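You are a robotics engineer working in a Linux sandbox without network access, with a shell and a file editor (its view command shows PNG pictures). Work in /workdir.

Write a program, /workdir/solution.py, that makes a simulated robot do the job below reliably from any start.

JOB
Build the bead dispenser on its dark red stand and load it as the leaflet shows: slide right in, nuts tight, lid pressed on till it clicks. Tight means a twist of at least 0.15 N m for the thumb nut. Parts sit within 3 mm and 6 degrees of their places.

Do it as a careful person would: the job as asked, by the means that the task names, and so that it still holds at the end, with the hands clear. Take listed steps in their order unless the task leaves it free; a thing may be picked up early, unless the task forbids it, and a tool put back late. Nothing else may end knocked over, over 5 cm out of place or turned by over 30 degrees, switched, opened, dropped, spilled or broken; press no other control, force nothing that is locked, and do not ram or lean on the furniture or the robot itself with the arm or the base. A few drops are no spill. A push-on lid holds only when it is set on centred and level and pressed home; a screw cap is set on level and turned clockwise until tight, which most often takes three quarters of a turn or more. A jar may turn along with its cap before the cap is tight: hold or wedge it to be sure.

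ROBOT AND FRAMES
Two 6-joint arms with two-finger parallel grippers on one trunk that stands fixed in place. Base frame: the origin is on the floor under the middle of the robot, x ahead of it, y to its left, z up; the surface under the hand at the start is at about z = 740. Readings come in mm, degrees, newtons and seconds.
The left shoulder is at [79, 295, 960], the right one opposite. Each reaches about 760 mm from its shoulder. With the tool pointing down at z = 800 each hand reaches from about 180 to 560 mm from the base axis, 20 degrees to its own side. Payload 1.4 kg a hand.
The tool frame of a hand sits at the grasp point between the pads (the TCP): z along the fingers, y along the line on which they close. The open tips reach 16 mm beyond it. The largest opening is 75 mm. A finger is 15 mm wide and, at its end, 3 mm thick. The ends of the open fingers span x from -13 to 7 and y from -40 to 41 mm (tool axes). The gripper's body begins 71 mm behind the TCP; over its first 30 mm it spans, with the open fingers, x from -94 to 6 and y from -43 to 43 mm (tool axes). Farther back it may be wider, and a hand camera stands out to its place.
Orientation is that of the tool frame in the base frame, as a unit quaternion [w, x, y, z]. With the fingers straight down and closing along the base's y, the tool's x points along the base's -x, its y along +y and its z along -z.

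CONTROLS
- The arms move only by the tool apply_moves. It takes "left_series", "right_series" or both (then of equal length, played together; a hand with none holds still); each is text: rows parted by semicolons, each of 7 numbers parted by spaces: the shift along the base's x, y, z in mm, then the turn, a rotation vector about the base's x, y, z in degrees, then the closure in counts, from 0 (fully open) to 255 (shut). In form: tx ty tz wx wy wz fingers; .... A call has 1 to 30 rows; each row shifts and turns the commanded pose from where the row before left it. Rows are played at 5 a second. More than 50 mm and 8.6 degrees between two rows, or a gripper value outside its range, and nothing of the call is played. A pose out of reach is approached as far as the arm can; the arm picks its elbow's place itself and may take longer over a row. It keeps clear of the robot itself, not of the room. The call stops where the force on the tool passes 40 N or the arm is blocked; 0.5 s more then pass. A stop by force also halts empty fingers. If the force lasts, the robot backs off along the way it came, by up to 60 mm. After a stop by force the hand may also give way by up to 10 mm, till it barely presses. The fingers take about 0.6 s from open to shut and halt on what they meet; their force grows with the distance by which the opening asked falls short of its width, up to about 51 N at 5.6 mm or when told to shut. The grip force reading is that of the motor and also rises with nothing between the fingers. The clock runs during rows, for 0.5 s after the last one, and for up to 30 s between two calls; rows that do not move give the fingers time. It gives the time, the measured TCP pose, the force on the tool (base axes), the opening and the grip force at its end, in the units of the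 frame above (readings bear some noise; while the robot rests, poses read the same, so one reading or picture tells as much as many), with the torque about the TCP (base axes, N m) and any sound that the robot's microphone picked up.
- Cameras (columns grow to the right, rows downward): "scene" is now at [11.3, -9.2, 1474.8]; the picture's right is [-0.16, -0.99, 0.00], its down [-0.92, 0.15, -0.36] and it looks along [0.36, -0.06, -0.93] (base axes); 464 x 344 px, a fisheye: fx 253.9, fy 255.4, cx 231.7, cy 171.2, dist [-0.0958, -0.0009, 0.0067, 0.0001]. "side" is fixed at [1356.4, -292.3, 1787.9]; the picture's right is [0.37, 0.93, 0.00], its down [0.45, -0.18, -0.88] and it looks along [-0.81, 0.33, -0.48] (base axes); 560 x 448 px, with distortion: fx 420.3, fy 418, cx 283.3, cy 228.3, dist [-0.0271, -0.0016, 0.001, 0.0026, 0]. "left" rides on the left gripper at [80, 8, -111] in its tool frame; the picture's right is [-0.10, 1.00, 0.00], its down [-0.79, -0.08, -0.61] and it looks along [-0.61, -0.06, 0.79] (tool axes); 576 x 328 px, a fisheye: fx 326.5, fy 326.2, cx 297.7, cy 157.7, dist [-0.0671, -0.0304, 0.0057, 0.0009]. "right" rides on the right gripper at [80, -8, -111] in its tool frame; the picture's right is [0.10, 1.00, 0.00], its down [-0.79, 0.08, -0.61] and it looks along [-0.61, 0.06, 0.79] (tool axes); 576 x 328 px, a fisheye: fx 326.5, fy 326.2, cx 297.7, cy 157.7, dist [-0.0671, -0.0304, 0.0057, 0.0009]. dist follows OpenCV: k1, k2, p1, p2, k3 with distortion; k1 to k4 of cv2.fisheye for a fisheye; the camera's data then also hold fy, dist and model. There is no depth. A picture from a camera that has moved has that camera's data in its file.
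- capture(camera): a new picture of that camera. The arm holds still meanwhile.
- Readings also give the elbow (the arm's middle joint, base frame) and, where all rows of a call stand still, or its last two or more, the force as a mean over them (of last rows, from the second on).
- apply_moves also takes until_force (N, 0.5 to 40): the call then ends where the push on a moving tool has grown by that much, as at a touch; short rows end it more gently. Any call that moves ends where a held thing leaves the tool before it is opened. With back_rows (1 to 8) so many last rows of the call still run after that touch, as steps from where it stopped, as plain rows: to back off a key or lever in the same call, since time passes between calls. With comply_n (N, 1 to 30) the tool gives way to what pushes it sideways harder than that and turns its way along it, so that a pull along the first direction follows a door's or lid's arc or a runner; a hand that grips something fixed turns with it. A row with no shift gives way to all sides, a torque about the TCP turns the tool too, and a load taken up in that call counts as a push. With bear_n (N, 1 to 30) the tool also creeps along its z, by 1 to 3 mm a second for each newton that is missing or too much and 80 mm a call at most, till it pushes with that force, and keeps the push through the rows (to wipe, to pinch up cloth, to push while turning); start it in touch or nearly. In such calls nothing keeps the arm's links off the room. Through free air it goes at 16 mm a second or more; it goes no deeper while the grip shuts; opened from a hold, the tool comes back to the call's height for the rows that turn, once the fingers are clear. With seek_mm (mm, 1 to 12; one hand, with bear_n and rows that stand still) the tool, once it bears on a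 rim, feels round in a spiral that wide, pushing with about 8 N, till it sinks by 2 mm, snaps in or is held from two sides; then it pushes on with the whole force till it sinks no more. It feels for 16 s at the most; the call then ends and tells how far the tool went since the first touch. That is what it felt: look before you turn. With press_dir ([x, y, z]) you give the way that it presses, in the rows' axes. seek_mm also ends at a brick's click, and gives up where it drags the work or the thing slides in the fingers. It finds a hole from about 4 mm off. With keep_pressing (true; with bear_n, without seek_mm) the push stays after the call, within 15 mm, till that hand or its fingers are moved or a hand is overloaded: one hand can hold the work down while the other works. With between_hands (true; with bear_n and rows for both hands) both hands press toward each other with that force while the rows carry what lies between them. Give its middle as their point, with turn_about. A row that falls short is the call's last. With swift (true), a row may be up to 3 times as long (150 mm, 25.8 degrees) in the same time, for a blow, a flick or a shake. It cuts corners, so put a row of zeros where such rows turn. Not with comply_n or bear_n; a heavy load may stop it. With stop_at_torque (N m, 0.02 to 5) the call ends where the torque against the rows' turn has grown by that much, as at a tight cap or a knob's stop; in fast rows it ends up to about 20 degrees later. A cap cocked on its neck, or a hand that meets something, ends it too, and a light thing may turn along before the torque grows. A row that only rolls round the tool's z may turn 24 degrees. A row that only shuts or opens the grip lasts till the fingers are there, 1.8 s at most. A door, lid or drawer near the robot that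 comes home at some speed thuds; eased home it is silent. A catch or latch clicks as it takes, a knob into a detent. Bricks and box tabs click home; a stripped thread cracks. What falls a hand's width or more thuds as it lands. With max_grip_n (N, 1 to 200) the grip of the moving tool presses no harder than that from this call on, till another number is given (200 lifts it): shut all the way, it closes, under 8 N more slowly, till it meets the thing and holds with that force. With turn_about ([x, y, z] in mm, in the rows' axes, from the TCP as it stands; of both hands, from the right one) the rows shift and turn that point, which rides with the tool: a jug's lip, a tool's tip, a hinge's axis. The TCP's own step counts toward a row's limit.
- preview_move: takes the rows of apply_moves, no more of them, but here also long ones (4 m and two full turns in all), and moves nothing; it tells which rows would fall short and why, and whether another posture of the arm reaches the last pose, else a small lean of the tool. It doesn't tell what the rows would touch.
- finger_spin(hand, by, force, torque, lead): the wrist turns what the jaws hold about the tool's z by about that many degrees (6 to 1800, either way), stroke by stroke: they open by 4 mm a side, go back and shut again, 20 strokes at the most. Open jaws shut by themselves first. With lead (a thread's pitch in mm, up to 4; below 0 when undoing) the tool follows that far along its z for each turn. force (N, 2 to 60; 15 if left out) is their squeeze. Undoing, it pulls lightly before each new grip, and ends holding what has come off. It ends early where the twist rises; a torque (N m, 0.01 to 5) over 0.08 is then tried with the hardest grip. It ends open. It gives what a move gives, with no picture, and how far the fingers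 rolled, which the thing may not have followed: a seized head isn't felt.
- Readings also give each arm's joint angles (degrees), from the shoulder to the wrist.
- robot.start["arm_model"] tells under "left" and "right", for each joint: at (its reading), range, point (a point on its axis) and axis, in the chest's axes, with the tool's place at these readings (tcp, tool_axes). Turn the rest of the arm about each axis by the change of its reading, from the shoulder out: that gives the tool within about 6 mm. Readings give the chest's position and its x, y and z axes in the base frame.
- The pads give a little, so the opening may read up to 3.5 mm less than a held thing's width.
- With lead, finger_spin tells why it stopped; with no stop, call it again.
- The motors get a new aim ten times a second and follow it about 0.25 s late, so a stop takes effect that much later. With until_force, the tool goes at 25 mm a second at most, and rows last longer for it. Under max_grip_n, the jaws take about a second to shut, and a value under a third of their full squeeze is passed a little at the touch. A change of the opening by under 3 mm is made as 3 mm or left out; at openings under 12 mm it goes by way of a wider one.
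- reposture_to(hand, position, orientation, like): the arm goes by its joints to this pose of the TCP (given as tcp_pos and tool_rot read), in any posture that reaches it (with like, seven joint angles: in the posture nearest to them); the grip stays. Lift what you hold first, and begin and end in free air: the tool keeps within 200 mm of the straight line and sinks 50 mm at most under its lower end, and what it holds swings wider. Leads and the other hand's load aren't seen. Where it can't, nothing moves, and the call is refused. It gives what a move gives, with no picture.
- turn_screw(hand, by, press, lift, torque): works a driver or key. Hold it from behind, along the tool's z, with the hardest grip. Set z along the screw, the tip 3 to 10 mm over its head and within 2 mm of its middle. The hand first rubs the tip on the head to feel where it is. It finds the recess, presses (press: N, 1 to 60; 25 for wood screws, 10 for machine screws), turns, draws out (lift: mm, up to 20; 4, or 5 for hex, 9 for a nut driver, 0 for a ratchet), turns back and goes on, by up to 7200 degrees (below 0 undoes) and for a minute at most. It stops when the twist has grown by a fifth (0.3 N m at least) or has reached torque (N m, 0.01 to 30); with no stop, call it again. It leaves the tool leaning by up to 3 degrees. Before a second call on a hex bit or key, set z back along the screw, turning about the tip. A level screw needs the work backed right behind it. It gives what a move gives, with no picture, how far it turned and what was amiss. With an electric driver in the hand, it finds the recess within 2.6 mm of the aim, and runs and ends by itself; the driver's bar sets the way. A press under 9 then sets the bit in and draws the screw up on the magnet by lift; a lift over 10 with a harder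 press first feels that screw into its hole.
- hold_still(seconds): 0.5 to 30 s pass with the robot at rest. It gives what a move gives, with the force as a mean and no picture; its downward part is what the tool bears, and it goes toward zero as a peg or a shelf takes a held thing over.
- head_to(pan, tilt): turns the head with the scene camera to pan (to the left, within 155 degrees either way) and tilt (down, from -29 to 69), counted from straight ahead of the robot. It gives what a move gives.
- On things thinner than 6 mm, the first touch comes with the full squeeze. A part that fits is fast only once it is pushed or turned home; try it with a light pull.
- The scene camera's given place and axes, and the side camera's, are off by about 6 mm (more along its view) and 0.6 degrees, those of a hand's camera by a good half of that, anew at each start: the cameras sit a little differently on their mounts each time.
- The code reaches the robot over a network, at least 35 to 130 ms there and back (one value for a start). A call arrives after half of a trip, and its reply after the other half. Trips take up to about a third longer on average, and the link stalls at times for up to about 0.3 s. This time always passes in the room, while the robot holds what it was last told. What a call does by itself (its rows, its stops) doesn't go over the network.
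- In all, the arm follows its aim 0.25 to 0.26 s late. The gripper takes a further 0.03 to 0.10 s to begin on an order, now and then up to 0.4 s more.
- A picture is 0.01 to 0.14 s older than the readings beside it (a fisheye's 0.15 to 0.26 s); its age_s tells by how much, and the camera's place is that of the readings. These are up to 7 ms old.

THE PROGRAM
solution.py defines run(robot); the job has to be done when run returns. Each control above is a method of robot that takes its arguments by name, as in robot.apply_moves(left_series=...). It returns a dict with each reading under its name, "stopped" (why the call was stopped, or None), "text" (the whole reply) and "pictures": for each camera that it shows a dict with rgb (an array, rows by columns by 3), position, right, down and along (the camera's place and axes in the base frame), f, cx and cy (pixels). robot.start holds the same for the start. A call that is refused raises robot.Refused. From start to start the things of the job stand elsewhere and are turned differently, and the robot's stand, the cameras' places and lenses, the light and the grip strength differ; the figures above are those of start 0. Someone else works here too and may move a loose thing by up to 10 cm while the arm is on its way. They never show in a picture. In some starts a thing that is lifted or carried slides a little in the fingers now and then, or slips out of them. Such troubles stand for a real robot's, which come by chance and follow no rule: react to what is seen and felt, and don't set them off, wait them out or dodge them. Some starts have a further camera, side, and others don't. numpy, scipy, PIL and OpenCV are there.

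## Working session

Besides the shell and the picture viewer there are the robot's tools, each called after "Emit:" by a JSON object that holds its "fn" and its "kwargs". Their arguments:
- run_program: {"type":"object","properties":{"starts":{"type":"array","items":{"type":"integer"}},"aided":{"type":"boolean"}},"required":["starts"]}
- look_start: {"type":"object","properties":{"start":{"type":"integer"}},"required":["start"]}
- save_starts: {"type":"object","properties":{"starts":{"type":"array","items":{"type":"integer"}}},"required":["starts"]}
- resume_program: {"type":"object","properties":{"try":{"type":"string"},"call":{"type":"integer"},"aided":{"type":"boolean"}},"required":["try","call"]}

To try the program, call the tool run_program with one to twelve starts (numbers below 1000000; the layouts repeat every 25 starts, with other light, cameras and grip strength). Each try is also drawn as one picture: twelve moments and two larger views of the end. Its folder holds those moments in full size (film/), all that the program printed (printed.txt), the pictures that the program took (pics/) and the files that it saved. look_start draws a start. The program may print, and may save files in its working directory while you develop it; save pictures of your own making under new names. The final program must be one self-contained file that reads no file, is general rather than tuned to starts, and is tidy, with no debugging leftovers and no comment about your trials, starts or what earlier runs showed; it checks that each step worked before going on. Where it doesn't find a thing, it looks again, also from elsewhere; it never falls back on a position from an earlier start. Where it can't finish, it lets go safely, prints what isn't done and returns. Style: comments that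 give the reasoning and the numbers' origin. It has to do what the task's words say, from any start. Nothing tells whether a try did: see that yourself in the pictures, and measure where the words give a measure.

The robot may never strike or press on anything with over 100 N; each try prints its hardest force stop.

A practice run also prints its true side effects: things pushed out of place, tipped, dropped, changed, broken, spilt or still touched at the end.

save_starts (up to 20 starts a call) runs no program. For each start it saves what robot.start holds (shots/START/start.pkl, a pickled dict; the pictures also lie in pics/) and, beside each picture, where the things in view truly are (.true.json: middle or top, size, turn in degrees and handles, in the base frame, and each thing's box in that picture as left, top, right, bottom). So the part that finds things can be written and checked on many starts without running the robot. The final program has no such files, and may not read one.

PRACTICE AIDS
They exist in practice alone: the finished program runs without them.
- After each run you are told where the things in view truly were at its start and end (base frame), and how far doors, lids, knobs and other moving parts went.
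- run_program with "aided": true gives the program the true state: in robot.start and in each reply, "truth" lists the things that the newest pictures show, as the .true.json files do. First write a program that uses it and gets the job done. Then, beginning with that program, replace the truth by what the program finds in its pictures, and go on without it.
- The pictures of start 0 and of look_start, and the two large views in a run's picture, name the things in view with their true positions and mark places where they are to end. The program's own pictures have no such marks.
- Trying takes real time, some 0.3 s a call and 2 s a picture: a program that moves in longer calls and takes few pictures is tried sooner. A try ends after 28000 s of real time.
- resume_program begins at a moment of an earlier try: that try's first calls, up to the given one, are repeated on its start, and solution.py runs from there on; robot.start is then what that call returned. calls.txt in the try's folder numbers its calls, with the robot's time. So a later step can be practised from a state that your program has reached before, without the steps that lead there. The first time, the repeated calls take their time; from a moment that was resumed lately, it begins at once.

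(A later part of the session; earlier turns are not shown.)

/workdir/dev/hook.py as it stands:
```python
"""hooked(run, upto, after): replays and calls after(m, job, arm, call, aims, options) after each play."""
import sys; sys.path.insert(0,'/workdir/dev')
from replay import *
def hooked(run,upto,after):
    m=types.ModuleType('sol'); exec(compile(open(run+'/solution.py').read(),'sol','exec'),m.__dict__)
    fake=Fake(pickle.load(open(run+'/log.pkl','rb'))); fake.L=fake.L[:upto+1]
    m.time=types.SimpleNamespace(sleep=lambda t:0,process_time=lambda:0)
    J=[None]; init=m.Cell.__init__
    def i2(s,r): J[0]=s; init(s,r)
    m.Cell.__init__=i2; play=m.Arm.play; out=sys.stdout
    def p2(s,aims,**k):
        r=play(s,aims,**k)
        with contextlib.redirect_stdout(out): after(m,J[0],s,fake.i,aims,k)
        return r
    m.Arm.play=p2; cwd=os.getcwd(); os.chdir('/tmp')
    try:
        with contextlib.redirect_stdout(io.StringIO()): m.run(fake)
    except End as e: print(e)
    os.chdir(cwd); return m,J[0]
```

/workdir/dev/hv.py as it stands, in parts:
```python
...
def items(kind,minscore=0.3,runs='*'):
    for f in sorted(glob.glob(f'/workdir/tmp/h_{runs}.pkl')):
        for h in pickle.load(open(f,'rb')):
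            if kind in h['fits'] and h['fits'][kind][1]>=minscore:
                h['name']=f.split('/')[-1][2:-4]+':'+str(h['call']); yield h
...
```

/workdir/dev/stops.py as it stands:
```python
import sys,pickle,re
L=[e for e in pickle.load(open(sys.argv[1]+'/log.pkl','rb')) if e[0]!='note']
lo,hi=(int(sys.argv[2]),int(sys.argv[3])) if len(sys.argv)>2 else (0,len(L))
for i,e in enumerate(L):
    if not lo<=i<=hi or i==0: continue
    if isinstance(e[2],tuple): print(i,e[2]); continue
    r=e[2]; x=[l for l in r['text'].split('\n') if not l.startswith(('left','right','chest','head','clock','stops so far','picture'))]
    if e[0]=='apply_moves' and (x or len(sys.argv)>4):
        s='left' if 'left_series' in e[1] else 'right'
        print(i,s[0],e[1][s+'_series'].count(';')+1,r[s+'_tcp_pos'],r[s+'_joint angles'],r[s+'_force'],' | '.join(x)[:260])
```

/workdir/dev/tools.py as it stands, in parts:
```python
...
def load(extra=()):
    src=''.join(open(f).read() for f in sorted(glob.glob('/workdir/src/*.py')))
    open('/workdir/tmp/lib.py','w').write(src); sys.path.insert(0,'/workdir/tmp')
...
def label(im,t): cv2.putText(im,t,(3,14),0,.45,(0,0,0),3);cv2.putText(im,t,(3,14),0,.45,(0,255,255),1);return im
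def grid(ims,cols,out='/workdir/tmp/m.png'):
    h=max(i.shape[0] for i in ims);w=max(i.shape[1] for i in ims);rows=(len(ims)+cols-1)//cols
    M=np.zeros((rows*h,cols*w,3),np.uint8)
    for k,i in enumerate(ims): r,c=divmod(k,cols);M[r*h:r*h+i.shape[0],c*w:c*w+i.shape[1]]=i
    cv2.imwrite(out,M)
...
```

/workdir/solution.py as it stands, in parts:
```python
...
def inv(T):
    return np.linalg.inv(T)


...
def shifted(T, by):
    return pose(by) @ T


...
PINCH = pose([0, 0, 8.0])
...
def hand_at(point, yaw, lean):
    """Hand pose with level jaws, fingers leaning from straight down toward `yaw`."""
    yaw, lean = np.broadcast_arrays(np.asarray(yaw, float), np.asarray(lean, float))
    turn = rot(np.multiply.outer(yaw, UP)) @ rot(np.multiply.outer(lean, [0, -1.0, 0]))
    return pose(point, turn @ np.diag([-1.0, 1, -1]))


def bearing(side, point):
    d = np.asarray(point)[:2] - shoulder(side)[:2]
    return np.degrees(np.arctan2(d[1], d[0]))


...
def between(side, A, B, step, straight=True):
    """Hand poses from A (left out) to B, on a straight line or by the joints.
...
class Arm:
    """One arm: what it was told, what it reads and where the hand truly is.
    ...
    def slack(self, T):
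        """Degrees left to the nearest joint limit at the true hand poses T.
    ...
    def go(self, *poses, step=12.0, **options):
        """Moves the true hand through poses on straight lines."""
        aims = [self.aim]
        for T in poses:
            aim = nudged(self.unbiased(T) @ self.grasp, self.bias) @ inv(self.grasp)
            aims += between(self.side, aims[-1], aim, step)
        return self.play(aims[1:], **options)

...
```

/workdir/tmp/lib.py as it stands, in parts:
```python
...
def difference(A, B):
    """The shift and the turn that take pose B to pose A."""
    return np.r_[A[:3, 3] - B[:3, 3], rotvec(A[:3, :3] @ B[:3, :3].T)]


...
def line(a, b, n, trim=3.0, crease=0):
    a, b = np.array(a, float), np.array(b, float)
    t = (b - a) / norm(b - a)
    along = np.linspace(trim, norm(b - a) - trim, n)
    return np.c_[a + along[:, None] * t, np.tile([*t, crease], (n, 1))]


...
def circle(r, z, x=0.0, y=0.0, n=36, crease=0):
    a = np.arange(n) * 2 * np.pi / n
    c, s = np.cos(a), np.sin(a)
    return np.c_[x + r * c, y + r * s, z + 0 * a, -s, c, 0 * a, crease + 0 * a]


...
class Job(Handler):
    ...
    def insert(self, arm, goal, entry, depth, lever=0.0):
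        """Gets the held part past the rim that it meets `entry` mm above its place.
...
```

```bash
cd /workdir; cat > tmp/t2.py <<'EOF'
import pickle,numpy as np,sys
from scipy.spatial.transform import Rotation as R
np.set_printoptions(precision=2,suppress=True,linewidth=170)
L=[e for e in pickle.load(open('runs/013_start3/log.pkl','rb')) if e[0]!='note']
for i in range(217,311,4):
    print(i,[L[i+k][2]['left_tcp_pos'] for k in range(min(4,311-i))], L[i][2]['clock'])
for i in range(225,229): print(L[i][1], L[i][2]['text'][-300:].replace('\n',' | '))
EOF
python3 tmp/t2.py
```

```text
217 [[574.8, -25.8, 857.5], [575.8, -25.8, 857.9], [583.1, -16.4, 856.5], [584.3, -14.4, 856.1]] 311.2
221 [[575.5, -26.7, 858.0], [575.7, -25.8, 858.4], [582.9, -16.5, 857.6], [582.9, -15.6, 857.2]] 322.3
225 [[576.2, -25.2, 857.5], [575.4, -25.7, 856.2], [583.2, -16.6, 855.5], [583.3, -15.0, 854.8]] 333.2
229 [[575.8, -25.8, 859.7], [576.1, -25.3, 859.9], [582.8, -16.6, 858.2], [582.5, -15.5, 858.1]] 344.3
233 [[576.0, -25.9, 858.5], [576.2, -25.6, 858.5], [583.2, -16.2, 856.9], [583.7, -15.7, 857.4]] 355.3
237 [[575.6, -25.1, 860.1], [575.2, -25.7, 858.8], [583.0, -16.1, 857.8], [581.9, -14.7, 855.3]] 366.5
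241 [[575.5, -25.3, 859.4], [575.6, -25.7, 859.7], [583.3, -16.4, 858.3], [582.7, -14.7, 856.4]] 377.6
245 [[575.5, -24.9, 859.9], [576.6, -24.8, 860.0], [583.0, -16.7, 858.4], [582.5, -15.0, 857.7]] 389.1
249 [[576.6, -24.6, 860.6], [576.4, -25.5, 859.7], [583.3, -16.4, 858.8], [583.2, -14.2, 858.7]] 400.3
253 [[576.1, -24.8, 860.1], [576.5, -25.2, 860.6], [583.5, -16.5, 859.0], [581.9, -13.5, 855.7]] 411.3
257 [[575.8, -25.0, 860.4], [576.7, -25.8, 860.7], [583.4, -16.8, 859.4], [582.9, -13.8, 857.9]] 422.4
261 [[576.5, -24.1, 860.3], [577.6, -24.1, 860.8], [583.6, -16.8, 859.9], [583.9, -14.8, 859.4]] 433.6
265 [[576.5, -24.8, 861.2], [576.6, -25.5, 861.4], [583.1, -17.0, 861.0], [583.3, -13.4, 860.3]] 444.7
269 [[575.7, -23.7, 861.0], [576.5, -25.2, 861.3], [583.1, -16.8, 860.4], [582.7, -14.4, 858.2]] 455.7
273 [[576.1, -24.0, 863.1], [576.5, -24.9, 862.7], [583.5, -16.7, 861.0], [583.4, -14.3, 859.7]] 466.9
277 [[575.7, -23.8, 861.6], [576.6, -25.0, 861.0], [583.5, -16.2, 859.4], [581.6, -12.2, 855.3]] 478.1
281 [[576.4, -23.1, 861.5], [577.3, -24.7, 861.5], [583.7, -16.9, 860.7], [583.9, -13.9, 860.5]] 489.2
285 [[576.6, -24.0, 862.1], [577.2, -24.8, 860.7], [583.5, -16.7, 859.6], [583.9, -13.6, 861.6]] 500.2
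289 [[576.7, -23.4, 862.4], [577.4, -24.9, 862.6], [583.5, -16.9, 861.4], [582.1, -12.5, 858.6]] 511.4
293 [[576.1, -23.4, 861.7], [576.9, -25.2, 862.5], [583.3, -17.0, 861.5], [583.6, -13.6, 860.3]] 522.6
297 [[576.6, -22.2, 863.2], [577.7, -24.3, 863.2], [583.6, -17.1, 862.0], [584.1, -13.5, 860.6]] 533.9
301 [[577.1, -22.0, 863.4], [578.7, -24.1, 863.7], [583.4, -17.9, 863.0], [584.1, -13.7, 861.3]] 545.1
305 [[576.9, -23.2, 863.3], [577.8, -25.2, 864.0], [583.5, -17.5, 863.0], [584.1, -12.7, 860.3]] 556.2
309 [[576.7, -22.1, 863.7], [581.6, -22.5, 867.6]] 567.3
{'left_series': '-0.046 0.001 1.047 -0.021 0.009 0.310 146; -0.907 -0.256 0.876 -0.467 0.220 6.767 146; -0.882 -0.338 0.881 -0.467 0.220 6.767 146; -0.880 -0.463 0.619 -0.470 0.246 6.757 146; -0.836 -0.536 0.625 -0.470 0.246 6.757 146; -0.784 -0.655 0.346 -0.466 0.272 6.751 146; -0.725 -0.716 0.352 -0.466 0.272 6.751 146; -0.640 -0.812 0.060 -0.452 0.296 6.746 146; -0.568 -0.857 0.066 -0.452 0.296 6.746 146; -0.452 -0.924 -0.223 -0.431 0.314 6.741 146; -0.372 -0.950 -0.217 -0.431 0.314 6.741 146; -0.228 -0.986 -0.488 -0.404 0.322 6.735 146; -0.144 -0.992 -0.483 -0.404 0.322 6.735 146; 0.010 -0.988 -0.736 -0.377 0.321 6.727 146; 0.093 -0.974 -0.732 -0.377 0.321 6.727 146'} _force: 0.1 | right_joint angles: [-56.2, 12.2, 0.0, 85.2, 86.5, 89.3, 4.4] | right_elbow: [101.9, -362.9, 1217.9] | left joints allow a turn about the tool's z of: [160.0, -70.0] | chest position: [0.0, 0.2, 960.0] | chest axes: [[1.0, 0.0, 0.0], [0.0, 1.0, 0.0], [0.0, 0.0, 1.0]] | head pan, tilt: [-0.1, 55.0]
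{'left_series': '0.000 0.000 0.000 0.000 0.000 0.000 255; 0.000 0.000 0.000 0.000 0.000 0.000 255', 'max_grip_n': 200} _force: 0.0 | right_joint angles: [-56.2, 12.2, 0.0, 85.2, 86.5, 89.3, 4.4] | right_elbow: [101.9, -362.9, 1217.9] | left joints allow a turn about the tool's z of: [160.0, -70.0] | chest position: [0.0, 0.2, 960.0] | chest axes: [[1.0, 0.0, 0.0], [0.0, 1.0, 0.0], [0.0, 0.0, 1.0]] | head pan, tilt: [-0.1, 55.0]
{'left_series': '0.004 -0.013 -1.001 -0.000 0.000 -0.000 255; -0.072 0.650 0.489 0.252 -0.214 -4.499 255; -0.035 0.657 0.491 0.252 -0.214 -4.499 255; 0.003 0.662 0.493 0.252 -0.214 -4.499 255; 0.088 0.664 0.321 0.270 -0.215 -4.505 255; 0.125 0.663 0.324 0.270 -0.215 -4.505 255; 0.163 0.658 0.326 0.270 -0.215 -4.505 255; 0.241 0.638 0.143 0.288 -0.210 -4.509 255; 0.277 0.627 0.146 0.288 -0.210 -4.509 255; 0.312 0.614 0.149 0.288 -0.210 -4.509 255; 0.373 0.577 -0.047 0.303 -0.198 -4.512 255; 0.406 0.558 -0.044 0.303 -0.198 -4.512 255; 0.437 0.537 -0.041 0.303 -0.198 -4.512 255; 0.480 0.484 -0.239 0.312 -0.182 -4.515 255; 0.507 0.458 -0.236 0.312 -0.182 -4.515 255; 0.532 0.430 -0.233 0.312 -0.182 -4.515 255; 0.555 0.364 -0.421 0.315 -0.164 -4.520 255; 0.576 0.333 -0.419 0.315 -0.164 -4.520 255; 0.594 0.299 -0.416 0.315 -0.164 -4.520 255; 0.587 0.232 -0.593 0.312 -0.147 -4.526 255; 0.599 0.196 -0.591 0.312 -0.147 -4.526 255; 0.609 0.159 -0.589 0.312 -0.147 -4.526 255', 'stop_at_torque': 0.35} ght_joint angles: [-56.2, 12.2, 0.0, 85.2, 86.5, 89.3, 4.4] | right_elbow: [101.9, -362.9, 1217.9] | left joints allow a turn about the tool's z of: [70.0, -160.0] | chest position: [0.1, 0.1, 960.0] | chest axes: [[1.0, 0.0, -0.0002], [0.0, 1.0, 0.0001], [0.0002, -0.0001, 1.0]] | head pan, tilt: [-0.1, 55.0]
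{'left_series': '0.000 0.000 0.000 0.000 0.000 0.000 146; 0.000 0.000 0.000 0.000 0.000 0.000 146'} _force: 0.1 | right_joint angles: [-56.2, 12.2, 0.0, 85.2, 86.5, 89.3, 4.4] | right_elbow: [101.9, -362.9, 1217.9] | left joints allow a turn about the tool's z of: [70.0, -160.0] | chest position: [0.0, 0.2, 960.0] | chest axes: [[1.0, 0.0, 0.0], [0.0, 1.0, 0.0], [0.0, 0.0, 1.0]] | head pan, tilt: [-0.1, 55.0]
```

```bash
cd /workdir; cat > tmp/t1.py <<'EOF'
import sys; sys.path.insert(0,'/workdir/dev')
from hook import *
import matplotlib; matplotlib.use('Agg'); import matplotlib.pyplot as plt
fig,ax=plt.subplots(4,1,figsize=(16,11))
for n,run in enumerate(('12','17')):
    D={'left':[],'right':[]}
    def after(m,j,a,i,aims,k):
        D[a.side].append([i,*m.difference(a.read,a.aim)[:3],len(aims),'stop_at_torque' in k, bool(a.reply['stopped'])])
    hooked('/workdir/runs/013_start'+run,9999,after)
    for s,side in enumerate(D):
        d=np.array(D[side],float); A=ax[2*n+s]
        for c in range(3): A.plot(d[:,0],d[:,1+c],'.',c='rgb'[c],ms=4)
        A.plot(d[d[:,5]>0,0],0*d[d[:,5]>0,0]-9,'k|'); A.plot(d[d[:,6]>0,0],0*d[d[:,6]>0,0]-8,'m|'); A.set_ylim(-10,10); A.set_xlim(0,720); A.grid(); A.set_title(run+side)
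plt.tight_layout(); plt.savefig('/workdir/tmp/m.png',dpi=90)
EOF
python3 tmp/t1.py
```

```text
Traceback (most recent call last):
  File "/workdir/tmp/t1.py", line 3, in <module>
    import matplotlib; matplotlib.use('Agg'); import matplotlib.pyplot as plt
    ^^^^^^^^^^^^^^^^^
ModuleNotFoundError: No module named 'matplotlib'
```

View /workdir/tmp/m.png

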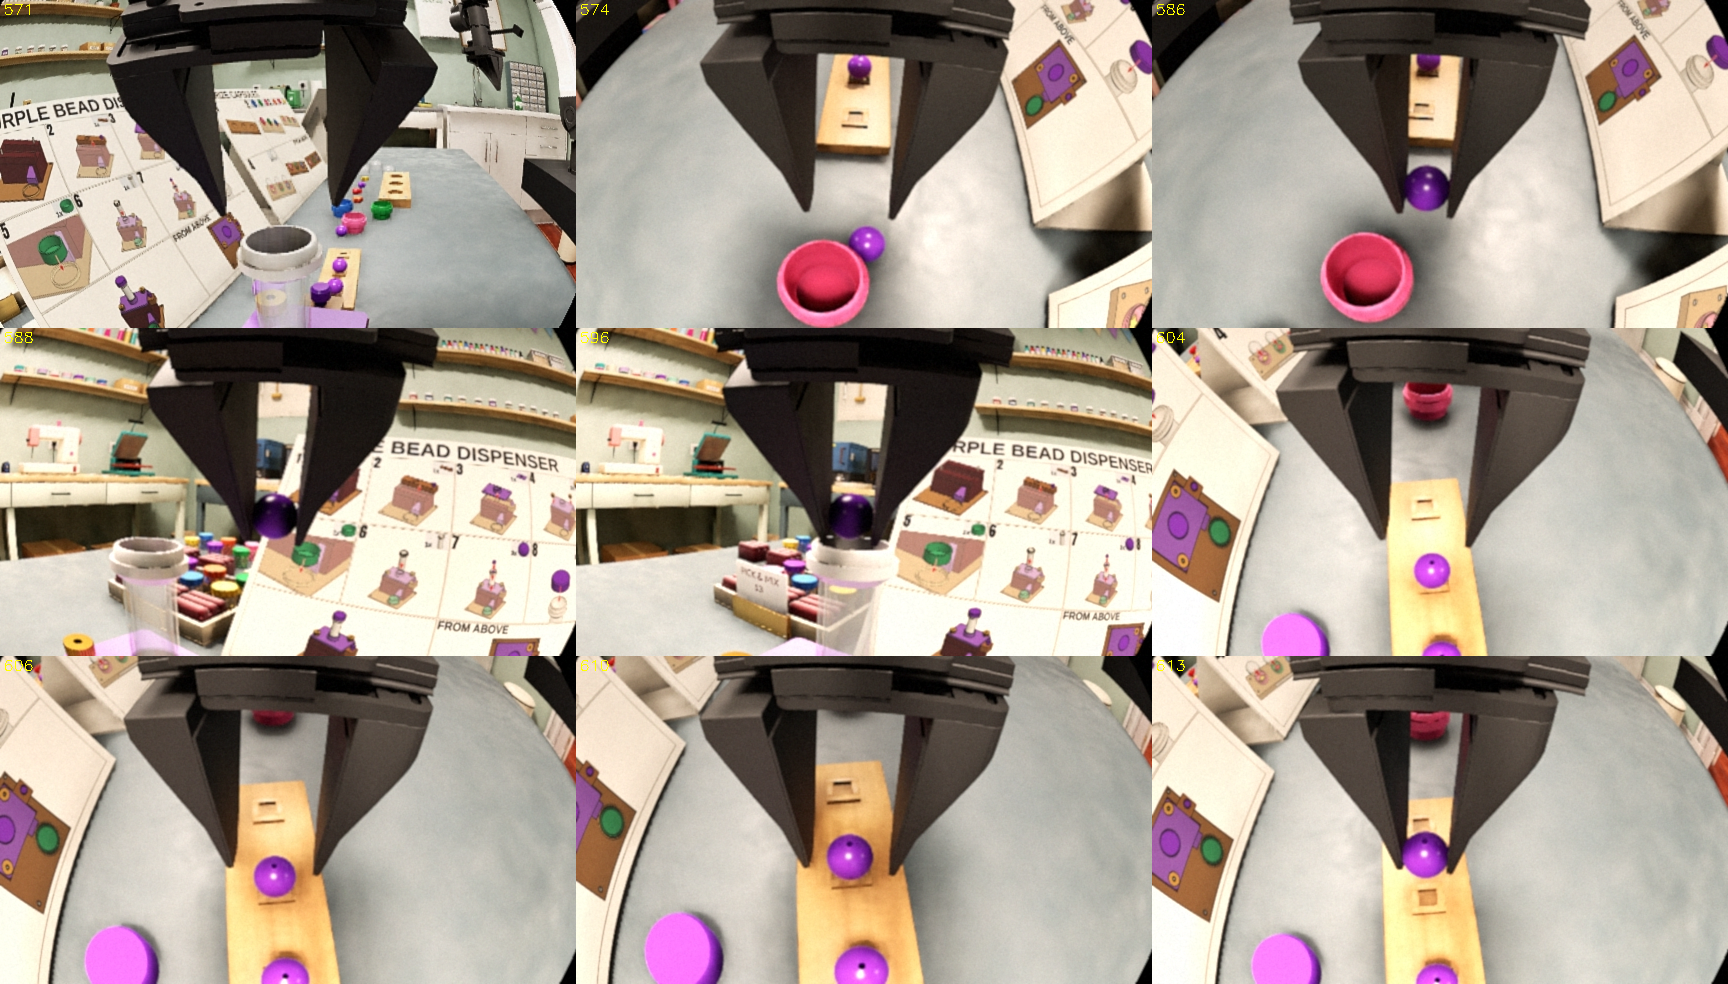

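```bash
cd /workdir; cat > tmp/t1.py <<'EOF'
import sys; sys.path.insert(0,'/workdir/dev')
from hook import *
im=np.full((800,1500,3),255,np.uint8)
for n,run in enumerate(('12','17')):
    def after(m,j,a,i,aims,k):
        y0=100+200*(2*n+(a.side=='right')); d=m.difference(a.read,a.aim)
        for c in range(3): cv2.circle(im,(int(20+2*i),int(y0-9*np.clip(d[c],-10,10))),2,[(0,0,255),(0,160,0),(255,0,0)][c],-1)
        if 'stop_at_torque' in k: cv2.line(im,(20+2*i,y0+85),(20+2*i,y0+95),(0,0,0),1)
        if a.reply['stopped']: cv2.line(im,(20+2*i,y0+72),(20+2*i,y0+82),(255,0,255),1)
    hooked('/workdir/runs/013_start'+run,9999,after)
for k in range(4):
    for v in (-5,0,5): cv2.line(im,(0,100+200*k-9*v),(1500,100+200*k-9*v),(180,180,180),1)
cv2.imwrite('/workdir/tmp/m.png',im)
EOF
python3 tmp/t1.py
```

```text
(no output)
```

View /workdir/tmp/m.png

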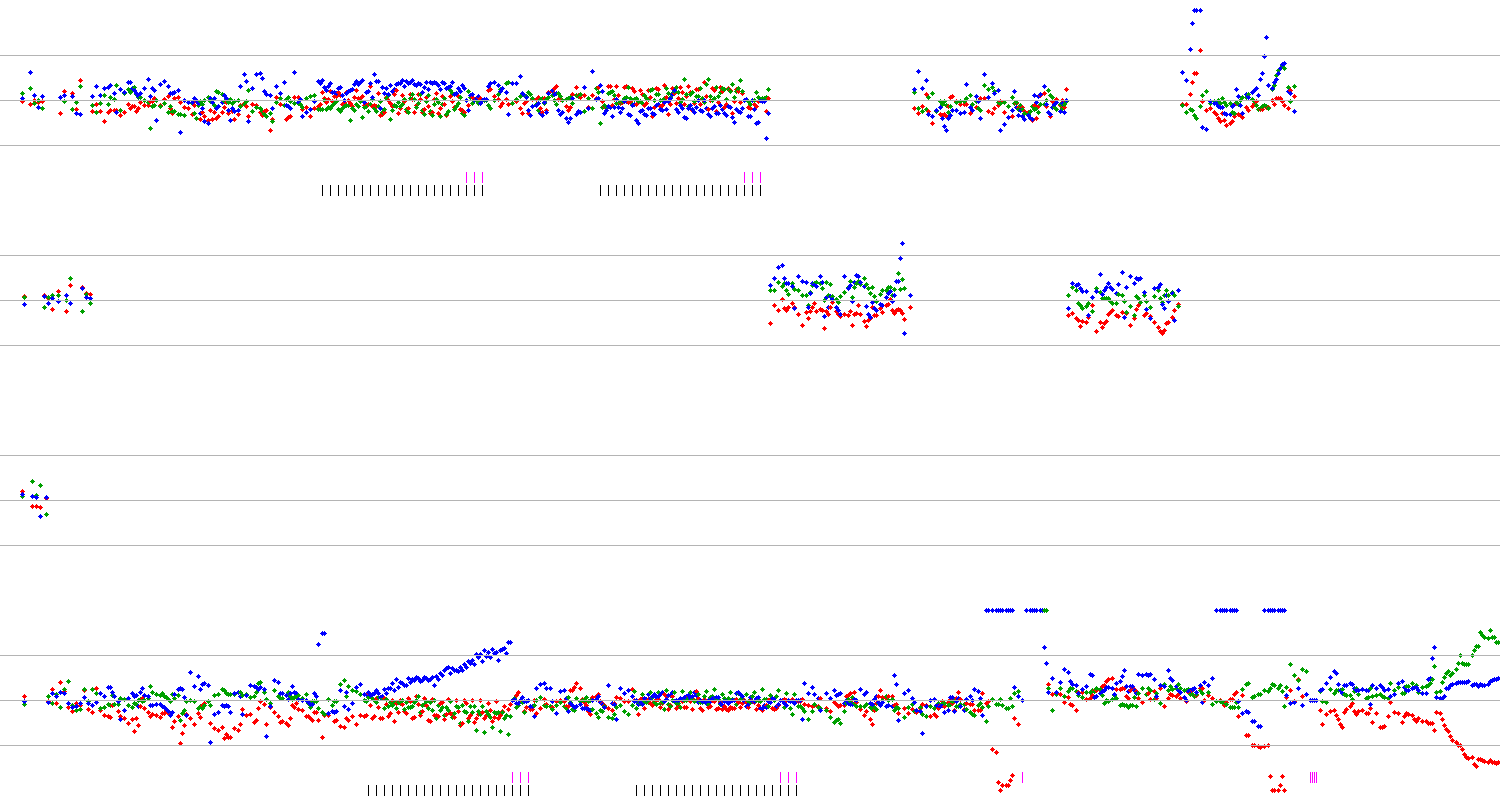

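```bash
cd /workdir; python3 dev/stops.py runs/013_start17 478 516 all | cut -c1-150;  python3 dev/stops.py runs/013_start17 596 652 all | cut -c1-150; grep -E "STEP|TAKE|ASIDE|LAG|TIGHT" runs/013_start17/out.txt; ls runs/013_start17/film; sed -n '645,646p' runs/013_start17/calls.txt
```

```text
479 r 2 [417.6, -374.7, 904.6] [-16.9, 19.5, 0.0, 98.4, 61.6, 93.5, 101.9] [1.3, -1.2, 6.4] 
480 r 2 [417.6, -374.5, 903.8] [-16.9, 19.7, 0.0, 98.4, 61.7, 93.5, 102.1] [-2.0, -0.3, 0.0] 
481 r 4 [418.6, -375.9, 942.1] [-17.1, 18.6, 0.0, 91.0, 70.1, 93.5, 100.9] [-0.2, 0.9, -1.5] 
483 r 14 [216.2, -381.0, 835.7] [-38.6, -15.5, 0.0, 152.0, 42.6, 93.2, 99.0] [-0.4, -0.2, 1.5] 
484 r 4 [216.4, -379.4, 828.9] [-37.9, -14.4, 0.0, 153.0, 40.5, 93.4, 99.5] [0.9, -2.7, 0.6] 
486 r 3 [215.9, -380.2, 829.2] [-38.1, -14.4, 0.0, 153.1, 40.5, 93.4, 99.8] [-0.9, 2.4, 0.3] 
488 r 2 [215.9, -380.2, 829.2] [-38.2, -14.4, 0.0, 153.1, 40.5, 93.4, 99.8] [-1.4, 1.5, 0.4] 
489 r 1 [215.9, -380.2, 829.2] [-38.2, -14.4, 0.0, 153.1, 40.5, 93.4, 99.8] [-1.3, 1.9, -0.5] 
490 r 1 [217.5, -379.6, 827.5] [-37.7, -13.6, 0.0, 152.9, 40.2, 93.4, 100.5] [-2.8, 0.8, 0.4] 
491 r 1 [218.2, -380.2, 828.9] [-37.7, -14.3, 0.0, 153.1, 40.2, 93.4, 100.8] [1.2, -2.4, -0.6] 
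493 r 2 [218.1, -380.5, 828.8] [-37.8, -14.3, 0.0, 153.1, 40.2, 93.4, 101.0] [0.4, -0.1, 0.2] 
494 r 2 [218.1, -380.5, 828.8] [-37.8, -14.3, 0.0, 153.1, 40.2, 93.4, 101.0] [0.2, -0.3, 0.1] 
495 r 4 [218.8, -379.4, 867.7] [-37.3, -20.2, 0.0, 146.8, 52.4, 93.4, 101.3] [-0.2, -0.1, -1.7] 
496 r 19 [260.4, -244.1, 967.8] [6.1, 9.2, 0.0, 102.9, 84.9, 85.2, 28.0] [-4.2, 0.5, -0.7] 
497 r 7 [266.8, -242.7, 895.9] [5.9, 15.4, 0.0, 112.6, 69.5, 84.8, 28.4] [-0.2, -0.3, 1.8] 
499 r 10 [269.7, -303.4, 893.5] [-19.9, 6.2, 0.0, 123.6, 62.8, 78.1, 52.1] [0.5, 0.7, -0.1] 
501 r 18 [182.1, -441.0, 825.6] [-41.8, 4.7, 0.0, 138.3, 41.3, 88.5, -39.8] [-1.3, 0.5, 0.0] stopped in row 13 (right hand): the arm was blocked (arm 
503 r 15 [172.9, -454.5, 816.9] [-44.1, 5.3, 0.0, 140.2, 38.3, 89.6, -49.6] [-0.2, -0.8, 0.7] 
505 r 2 [172.7, -454.2, 804.2] [-44.1, 7.5, 0.0, 141.5, 34.6, 89.6, -49.6] [0.2, 1.0, 2.1] 
506 r 3 [172.6, -454.1, 804.2] [-44.1, 7.5, 0.0, 141.5, 34.6, 89.6, -49.6] [0.5, 0.3, 1.8] 
507 r 2 [172.5, -454.1, 804.2] [-44.1, 7.5, 0.0, 141.5, 34.6, 89.6, -49.6] [0.8, -0.1, 1.3] 
508 r 1 [172.5, -454.1, 804.2] [-44.1, 7.5, 0.0, 141.5, 34.6, 89.6, -49.6] [0.6, 1.2, 2.0] 
510 r 2 [172.1, -454.9, 803.3] [-44.1, 7.7, 0.0, 141.7, 34.2, 89.8, -50.1] [2.2, -0.9, -1.1] 
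511 r 2 [172.1, -454.8, 803.3] [-44.1, 7.7, 0.0, 141.7, 34.2, 89.8, -50.0] [0.3, -0.5, -1.8] 
512 r 4 [172.1, -454.8, 803.3] [-44.1, 7.7, 0.0, 141.7, 34.2, 89.8, -50.0] [0.6, -0.9, -0.1] 
513 r 17 [303.1, -299.7, 898.8] [-19.2, 4.1, 0.0, 123.6, 59.0, 76.1, 71.2] [0.5, 0.2, -1.9] 
514 r 15 [265.7, -358.9, 895.5] [-25.3, 15.0, 0.0, 113.0, 69.2, 85.3, 28.6] [-1.7, 2.0, -0.1] 
516 r 8 [259.5, -516.6, 896.7] [-54.1, 31.2, 0.0, 89.2, 76.4, 85.4, 29.1] [-0.5, 0.8, 0.2] 
596 r 2 [284.3, -415.6, 804.7] [-28.9, 0.1, 0.0, 149.8, 7.0, 81.9, -22.1] [-1.5, 1.2, -0.4] 
598 r 3 [283.9, -414.4, 801.3] [-28.7, 0.7, 0.0, 150.2, 6.0, 81.9, -22.0] [0.5, 0.2, 3.2] 
600 r 2 [283.9, -414.4, 801.2] [-28.7, 0.7, 0.0, 150.2, 6.1, 81.9, -22.0] [-0.6, 0.2, 1.4] 
601 r 1 [283.8, -414.4, 801.2] [-28.7, 0.7, 0.0, 150.2, 6.0, 81.9, -22.0] [-0.9, 0.1, 2.3] 
602 r 1 [283.8, -414.4, 801.2] [-28.7, 0.7, 0.0, 150.2, 6.0, 81.9, -22.0] [-0.3, 0.7, 2.6] 
603 r 1 [284.4, -414.6, 801.2] [-28.7, 0.9, 0.0, 150.1, 6.1, 81.8, -22.2] [-1.9, 1.4, 0.8] 
605 r 2 [284.7, -415.0, 800.7] [-28.8, 1.0, 0.0, 150.1, 5.9, 81.6, -22.5] [-0.7, 0.4, -0.1] 
606 r 2 [284.7, -415.0, 800.7] [-28.8, 1.0, 0.0, 150.1, 5.9, 81.6, -22.5] [-0.8, -0.3, 0.0] 
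607 r 4 [285.6, -415.1, 840.3] [-28.7, -6.7, 0.0, 145.4, 18.3, 81.6, -22.5] [-0.8, 0.2, -1.7] 
608 r 10 [275.0, -300.9, 942.6] [-4.1, -4.8, 0.0, 117.3, 66.7, 93.9, 35.5] [-1.6, -1.0, -0.9] 
609 r 4 [272.3, -301.5, 897.6] [-4.4, -2.8, 0.0, 126.1, 56.1, 93.8, 35.7] [-0.6, 1.5, 0.5] 
611 r 13 [242.3, -407.1, 900.6] [-8.3, 6.4, 0.0, 123.5, 62.5, 108.4, -40.7] [2.0, 0.6, -0.5] 
613 r 14 [285.9, -418.1, 802.5] [-25.5, -1.4, 0.0, 153.7, -0.4, 93.5, 1.2] [0.6, -1.5, 0.6] 
614 r 2 [285.9, -418.0, 802.5] [-25.5, -1.4, 0.0, 153.7, -0.4, 93.4, 1.2] [0.4, -0.4, -0.5] 
616 r 3 [282.3, -412.8, 801.6] [-24.4, -1.9, 0.0, 154.1, 0.6, 94.1, 0.9] [2.4, -1.8, 0.0] 
617 r 3 [282.3, -412.7, 801.6] [-24.4, -1.9, 0.0, 154.1, 0.6, 94.1, 0.9] [2.1, -1.4, 0.6] 
619 r 3 [280.6, -413.4, 801.0] [-24.4, -1.4, 0.0, 153.5, 1.7, 94.2, 0.4] [2.0, 0.3, -1.3] 
620 r 3 [280.5, -413.4, 801.0] [-24.4, -1.4, 0.0, 153.5, 1.7, 94.3, 0.4] [2.0, -0.4, -0.3] 
622 r 3 [280.5, -413.4, 801.0] [-24.4, -1.4, 0.0, 153.5, 1.7, 94.3, 0.4] [1.8, -0.4, -1.2] 
624 r 2 [280.5, -413.4, 800.9] [-24.4, -1.4, 0.0, 153.5, 1.7, 94.2, 0.4] [2.0, -0.5, -0.9] 
625 r 2 [280.4, -413.4, 800.9] [-24.4, -1.4, 0.0, 153.5, 1.7, 94.2, 0.4] [1.3, -0.2, -1.0] 
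626 r 2 [280.4, -413.4, 800.9] [-24.4, -1.5, 0.0, 153.5, 1.7, 94.2, 0.4] [1.8, 0.1, -0.1] 
627 r 1 [281.3, -413.9, 800.9] [-24.6, -1.3, 0.0, 153.4, 1.6, 94.4, 2.0] [-3.6, 1.3, 0.7] 
629 r 2 [281.5, -414.1, 800.9] [-24.5, -1.3, 0.0, 153.5, 1.4, 94.7, 2.4] [2.3, -0.6, -1.0] 
630 r 2 [282.0, -413.8, 800.5] [-24.4, -1.2, 0.0, 153.4, 1.4, 94.8, 2.4] [-2.6, 1.0, 0.3] 
631 r 4 [283.4, -414.7, 840.9] [-24.4, -9.4, 0.0, 148.3, 14.6, 94.7, 2.4] [3.5, -0.4, -2.2] 
632 r 8 [263.8, -302.0, 940.9] [-4.9, 1.2, 0.0, 113.8, 72.3, 91.2, 25.6] [0.4, -0.3, -0.3] 
633 r 5 [274.2, -299.6, 898.1] [-4.4, -2.0, 0.0, 125.3, 56.5, 92.9, 35.4] [2.4, -0.4, 0.6] 
635 r 13 [242.7, -404.5, 901.6] [-7.9, 6.8, 0.0, 122.9, 63.3, 108.0, -40.8] [2.5, 0.6, -0.3] 
637 r 16 [291.1, -416.7, 804.2] [-21.7, -1.5, 0.0, 154.1, -0.9, 104.1, 24.4] [-1.1, 0.2, -1.0] 
639 r 2 [291.3, -411.1, 805.8] [-20.6, -2.5, 0.0, 154.5, -0.4, 104.3, 25.7] [3.1, -2.0, -1.5] 
641 r 2 [288.6, -409.7, 804.0] [-20.5, -2.6, 0.0, 155.1, -0.6, 104.4, 25.9] [0.3, 0.3, 0.9] 
643 r 3 [288.2, -410.2, 780.5] [-20.6, 3.9, 0.0, 157.4, -9.6, 104.4, 25.9] [-0.5, 0.9, 1.5] 
645 r 2 [288.8, -411.1, 771.7] [-20.5, 7.0, 0.0, 158.0, -13.5, 104.9, 25.8] [0.9, 0.6, 2.6] stopped in row 2 (right hand): the force on the tool passe
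646 r 1 [288.3, -411.6, 771.7] [-20.7, 6.9, 0.0, 158.2, -13.8, 104.7, 25.5] [0.6, 2.8, 4.5] stopped in row 1 (right hand): the force on the tool passe
647 r 2 [288.1, -412.3, 771.3] [-21.0, 6.8, 0.0, 158.5, -14.5, 104.4, 25.3] [-0.4, 1.7, 4.4] stopped in row 2 (right hand): the force on the tool pass
648 r 2 [287.8, -412.7, 771.4] [-21.2, 6.7, 0.0, 158.7, -14.8, 104.2, 25.0] [-0.7, 1.5, 3.7] stopped in row 2 (right hand): the force on the tool pass
650 r 2 [286.6, -411.8, 772.5] [-21.0, 6.2, 0.0, 158.9, -14.4, 104.3, 25.0] [-0.2, -0.3, 0.5] 
651 r 3 [283.1, -414.6, 807.0] [-21.9, -4.5, 0.0, 156.2, -0.8, 104.2, 24.5] [-0.1, 0.4, -3.2] 
STEP slide 30.6
TAKE slide right 0.0 0 180 [444.17  -5.64 740.65]
STEP cover 30.6
TAKE cover right 5.9 25 145 [ 623.62 -196.1   741.91]
STEP nut 1 30.6
TAKE nut right 2.8 0 230 [ 563.32 -361.3   739.25]
TIGHTEN right 0 5 125
STEP nut 2 30.6
TAKE nut right 2.8 0 55 [ 409.31 -142.94  738.33]
TIGHTEN right 0 25 145
STEP catch cup 30.6
TAKE cup right 3.0 0 35 [ 440.21 -469.89  740.54]
STEP tube 30.6
TAKE tube right 0.0 0 20 [ 323.12 -568.91  740.13]
STEP bead 1 30.6
TAKE bead right 1.0 0 0 [ 228.57 -372.31  739.72]
LAG [  0.35   2.34 -36.52  -0.26  -0.1   -1.55]
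LAG [  8.34   0.74 -73.29  -0.17   0.47  -1.51]
TAKE bead right 1.0 0 175 [ 160.16 -510.35  739.83]
LAG [-40.74 -60.94  -4.09   1.56   2.94  37.31]
TAKE bead right 1.0 0 50 [ 229.22 -372.06  739.8 ]
STEP bead 2 30.6
TAKE bead right 4.0 0 155 [ 161.69 -511.41  739.84]
STEP bead 3 30.6
TAKE bead right 4.9 25 135 [ 303.13 -408.28  740.33]
LAG [ -0.85   0.28 -44.82   0.39  -0.12  -0.3 ]
TAKE bead right 5.9 30 110 [ 305.21 -421.49  740.4 ]
LAG [ 4.   -1.77  1.33  0.41 -3.39 -1.95]
LAG [ 5.05 -0.33  2.35  0.64 -4.58 -3.  ]
LAG [ 5.19 -0.57  3.    0.56 -5.66 -3.31]
LAG [ 11.18   0.73 -43.35  -3.49  -8.36  -9.17]
TAKE bead right 8.8 30 90 [ 305.07 -421.45  740.34]
STEP lid 30.6
TAKE lid right 1.6 0 20 [ 275.06 -505.3   741.15]
00_0s.png
01_36s.png
02_88s.png
03_132s.png
04_189s.png
05_273s.png
06_346s.png
07_482s.png
08_666s.png
09_823s.png
10_961s.png
11_1111s.png
645 1025.0 s apply_moves
646 1026.3 s apply_moves
```

View /workdir/runs/013_start17/film/10_961s.png

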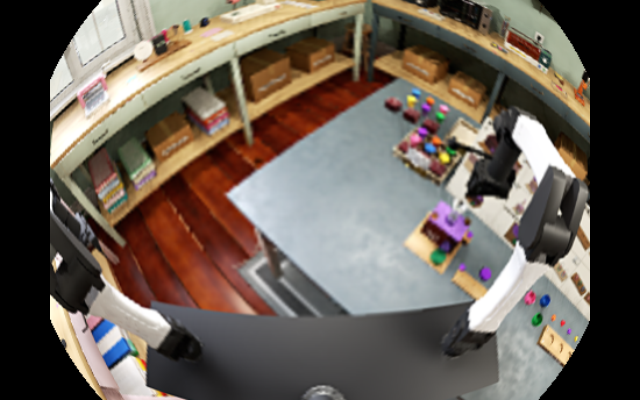

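```bash
cd /workdir; grep -rn "preview" dev/*.py | head -5; grep -rl "preview" runs/*/solution.py; grep -h -i "short\|preview" runs/00[2-5]*/printed.txt runs/00[2-5]*/out.txt 2>/dev/null | head -10 | cut -c1-600
```

```text
(no output)
```

```bash
cd /workdir; ls shots/*/pics/*side*.png | head -20; python3 - <<'EOF'
import cv2,glob,numpy as np
fs=sorted(glob.glob('/workdir/shots/*/pics/*side*.png'))
ims=[cv2.imread(f) for f in fs[:6]]
M=np.vstack([np.hstack(ims[:3]),np.hstack(ims[3:6])]); cv2.imwrite('/workdir/tmp/m.png',M)
EOF
```

```text
shots/0/pics/000_side.png
shots/1/pics/000_side.png
shots/10/pics/000_side.png
shots/11/pics/000_side.png
shots/12/pics/000_side.png
shots/13/pics/000_side.png
shots/14/pics/000_side.png
shots/15/pics/000_side.png
shots/16/pics/000_side.png
shots/17/pics/000_side.png
shots/18/pics/000_side.png
shots/19/pics/000_side.png
shots/2/pics/000_side.png
shots/3/pics/000_side.png
shots/4/pics/000_side.png
shots/5/pics/000_side.png
shots/6/pics/000_side.png
shots/7/pics/000_side.png
shots/8/pics/000_side.png
shots/9/pics/000_side.png
```

View /workdir/tmp/m.png

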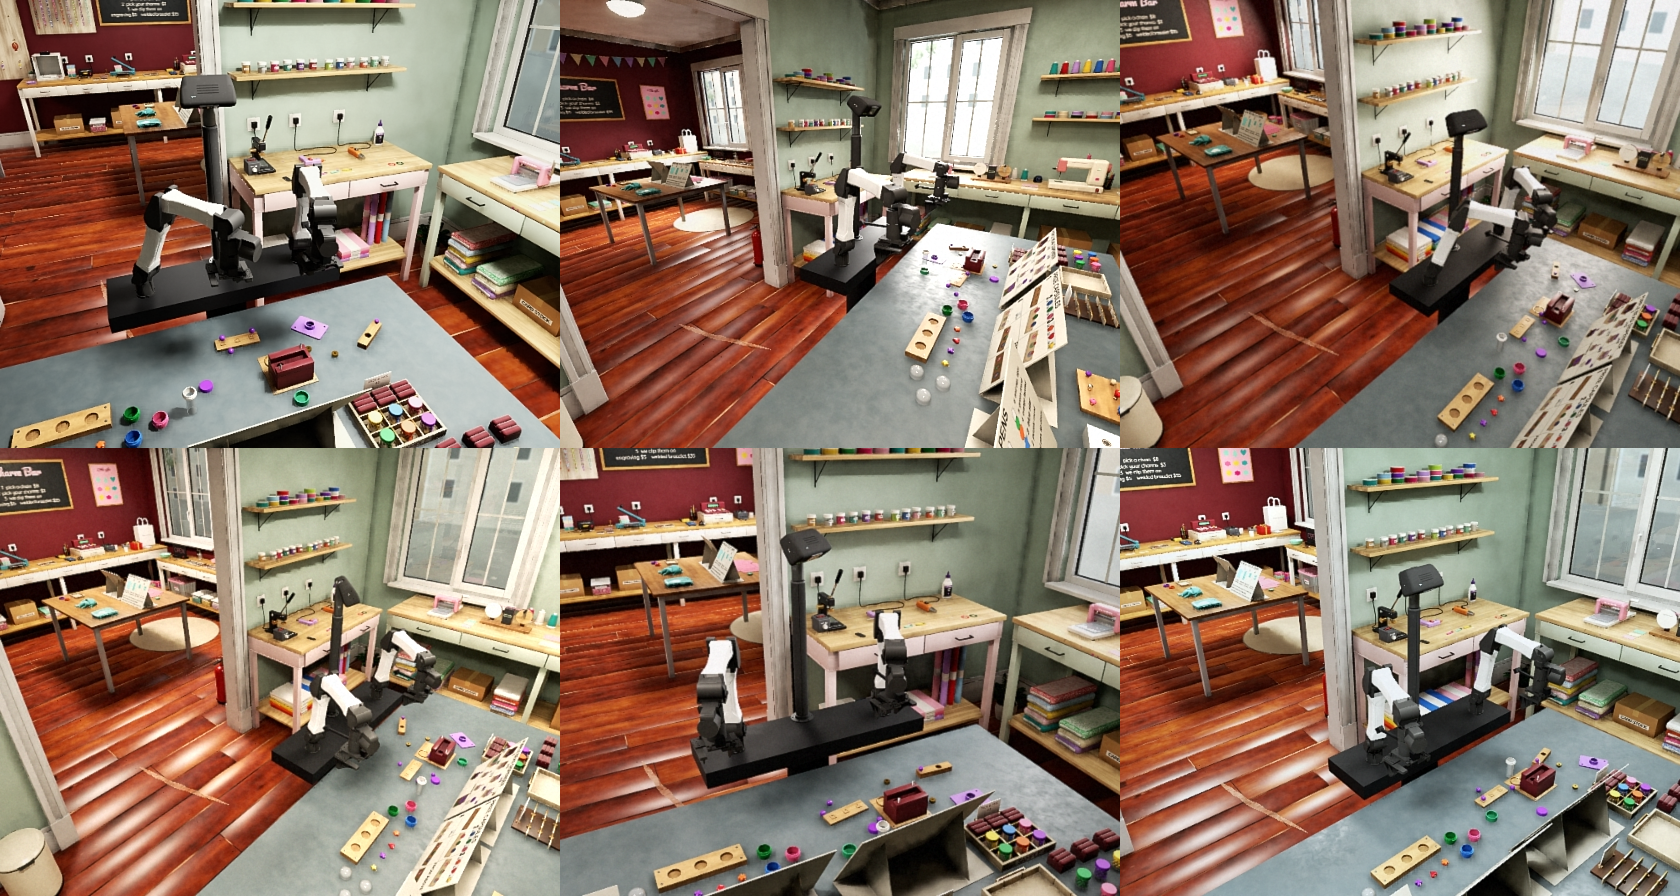

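```bash
cd /workdir; cat > dev/e8.py <<'EOF'

def run(robot):
    import pickle
    arm=Arm(robot,'right'); rng=np.random.default_rng(1); out=[]
    top=hand_at([330,-380,980],-15,0)
    arm.go(*between('right',arm.read,top,30,False),step=40)
    while len(out)<700:
        p=[rng.uniform(120,340),rng.uniform(-560,-120),rng.uniform(750,930)]
        T=hand_at(p,bearing('right',p)+rng.uniform(-120,120),rng.choice([0,0,0,10,20,30,40]))
        if arm.slack(T)<1: continue
        mid=between('right',arm.aim,shifted(T,[60,0,990-p[2]]),1e9,False)
        rows=[];a=arm.aim
        for b in mid[2::3]+[mid[-1],T]:
            rows.append(' '.join(f'{v:.2f}' for v in difference(b@inv(PINCH),a@inv(PINCH)))+' 100'); a=b
        try: r=robot.preview_move(right_series='; '.join(rows))
        except robot.Refused as e: print(e); continue
        out.append((T,len(rows),{k:v for k,v in r.items() if k!='pictures'}))
    pickle.dump(out,open('prev.pkl','wb'))
EOF
cat src/[a-e]*.py dev/e8.py > solution.py; python3 -m py_compile solution.py
python3 - <<'EOF'
import cv2,numpy as np
a=cv2.imread('/workdir/shots/0/pics/000_side.png')[230:350,90:360]; b=cv2.imread('/workdir/shots/12/pics/000_side.png')[230:350,110:380]
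cv2.imwrite('/workdir/tmp/m.png',cv2.resize(np.uint8(255*(np.vstack([a,b])/255.)**.55),None,fx=4,fy=4,interpolation=cv2.INTER_CUBIC))
EOF
```

```text
(no output)
```

Emit:
{"fn": "run_program", "kwargs": {"starts": [17], "aided": true}}

```text
start 17: the program ran to its end; ended at 37 s after 701 calls; force stops 0; side effects: none; picture: runs/014_start17/film.png
truly, at the start (base frame, mm): dispenser slide middle [443.0, -5.0, 759.0], turned -41.0 degrees; dispenser cover middle [622.0, -198.0, 750.0], turned -134.0 degrees; dispenser tube middle [312.0, -568.0, 781.0], turned -179.0 degrees; catch cup middle [429.0, -471.0, 749.0], turned 89.0 degrees; gumball bead middle [291.0, -412.0, 762.0], turned 145.0 degrees; gumball bead middle [224.0, -370.0, 750.0], turned 89.0 degrees; gumball bead middle [149.0, -507.0, 750.0], turned -72.0 degrees; thumb nut middle [406.0, -145.0, 747.0], turned -140.0 degrees; thumb nut middle [555.0, -362.0, 747.0], turned 136.0 degrees; dispenser lid middle [264.0, -503.0, 746.0], turned -145.0 degrees; bead rest middle [226.0, -445.0, 747.0], turned -135.0 degrees; dispenser leaflet middle [494.0, -642.0, 873.0], turned -139.0 degrees
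truly, at the end (base frame, mm): dispenser slide middle [443.0, -5.0, 759.0], turned -41.0 degrees; dispenser cover middle [622.0, -198.0, 750.0], turned -134.0 degrees; dispenser tube middle [312.0, -568.0, 781.0], turned -179.0 degrees; catch cup middle [429.0, -471.0, 749.0], turned 89.0 degrees; gumball bead middle [291.0, -412.0, 762.0], turned 145.0 degrees; gumball bead middle [224.0, -370.0, 750.0], turned 89.0 degrees; gumball bead middle [149.0, -507.0, 750.0], turned -72.0 degrees; thumb nut middle [406.0, -145.0, 747.0], turned -140.0 degrees; thumb nut middle [555.0, -362.0, 747.0], turned 136.0 degrees; dispenser lid middle [264.0, -503.0, 746.0], turned -145.0 degrees; bead rest middle [226.0, -445.0, 747.0], turned -135.0 degrees; dispenser leaflet middle [494.0, -642.0, 873.0], turned -139.0 degrees; capsule cup middle [145.0, -675.0, 754.0], turned -135.0 degrees
```

```bash
cd /workdir; python3 - <<'EOF'
import pickle,re,collections
P=pickle.load(open('runs/014_start17/prev.pkl','rb'))
print(P[0][2].keys())
C=collections.Counter(re.sub(r'[-\d.]+','#',p[2]['text']) for p in P)
for t,n in C.most_common(14): print(n,t[:420].replace('\n',' | '))
print([p[2]['text'] for p in P if 'short' in p[2]['text']][:2])
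EOF
```

```text
dict_keys(['stopped', 'text', 'right hand would fall short', 'truth'])
497 every row is in reach
90 right hand would fall short: row # (row #: the arm would meet the robot's body; short by # mm and # degrees; no clear posture reaches the last pose from here)
81 right hand would fall short: row # (row #: the arm would meet the robot's body; short by # mm and # degrees; no clear posture reaches the last pose from here; it does with the tool turned by [#, #, #] degrees about the base axes)
8 right hand would fall short: row #, # (row #: joint # at its end (# is at the shoulder); short by # mm and # degrees; another posture of the arm reaches the last pose)
6 right hand would fall short: row # (row #: joint # at its end (# is at the shoulder); short by # mm and # degrees; another posture of the arm reaches the last pose)
4 right hand would fall short: row #, #, # (row #: joint # at its end (# is at the shoulder); short by # mm and # degrees; no clear posture reaches the last pose from here)
3 right hand would fall short: row #, #, #, # (row #: joint # at its end (# is at the shoulder); short by # mm and # degrees; no clear posture reaches the last pose from here)
3 right hand would fall short: row #, #, #, # (row #: joint # at its end (# is at the shoulder); short by # mm and # degrees; another posture of the arm reaches the last pose)
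2 right hand would fall short: row #, #, # (row #: joint # at its end (# is at the shoulder); short by # mm and # degrees; another posture of the arm reaches the last pose)
1 right hand would fall short: row #, # (row #: joint # at its end (# is at the shoulder); short by # mm and # degrees; no clear posture reaches the last pose from here)
1 right hand would fall short: row #, #, #, #, # (row #: joint # at its end (# is at the shoulder); short by # mm and # degrees; no clear posture reaches the last pose from here; it does with the tool turned by [#, #, #] degrees about the base axes)
1 right hand would fall short: row #, # (row #: the arm would meet the robot's body; short by # mm and # degrees; no clear posture reaches the last pose from here)
1 right hand would fall short: row # (row #: the arm would meet the robot's body; short by # mm and # degrees; another posture of the arm reaches the last pose)
1 right hand would fall short: row #, #, #, #, # (row #: joint # at its end (# is at the shoulder); short by # mm and # degrees; another posture of the arm reaches the last pose)
["right hand would fall short: row 9 (row 9: the arm would meet the robot's body; short by 36.0 mm and 0.0 degrees; no clear posture reaches the last pose from here; it does with the tool turned by [-8.0, 29.0, 0.0] degrees about the base axes)", "right hand would fall short: row 3 (row 3: the arm would meet the robot's body; short by 33.0 mm and 0.0 degrees; no clear posture reaches the last pose from here)"]
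```

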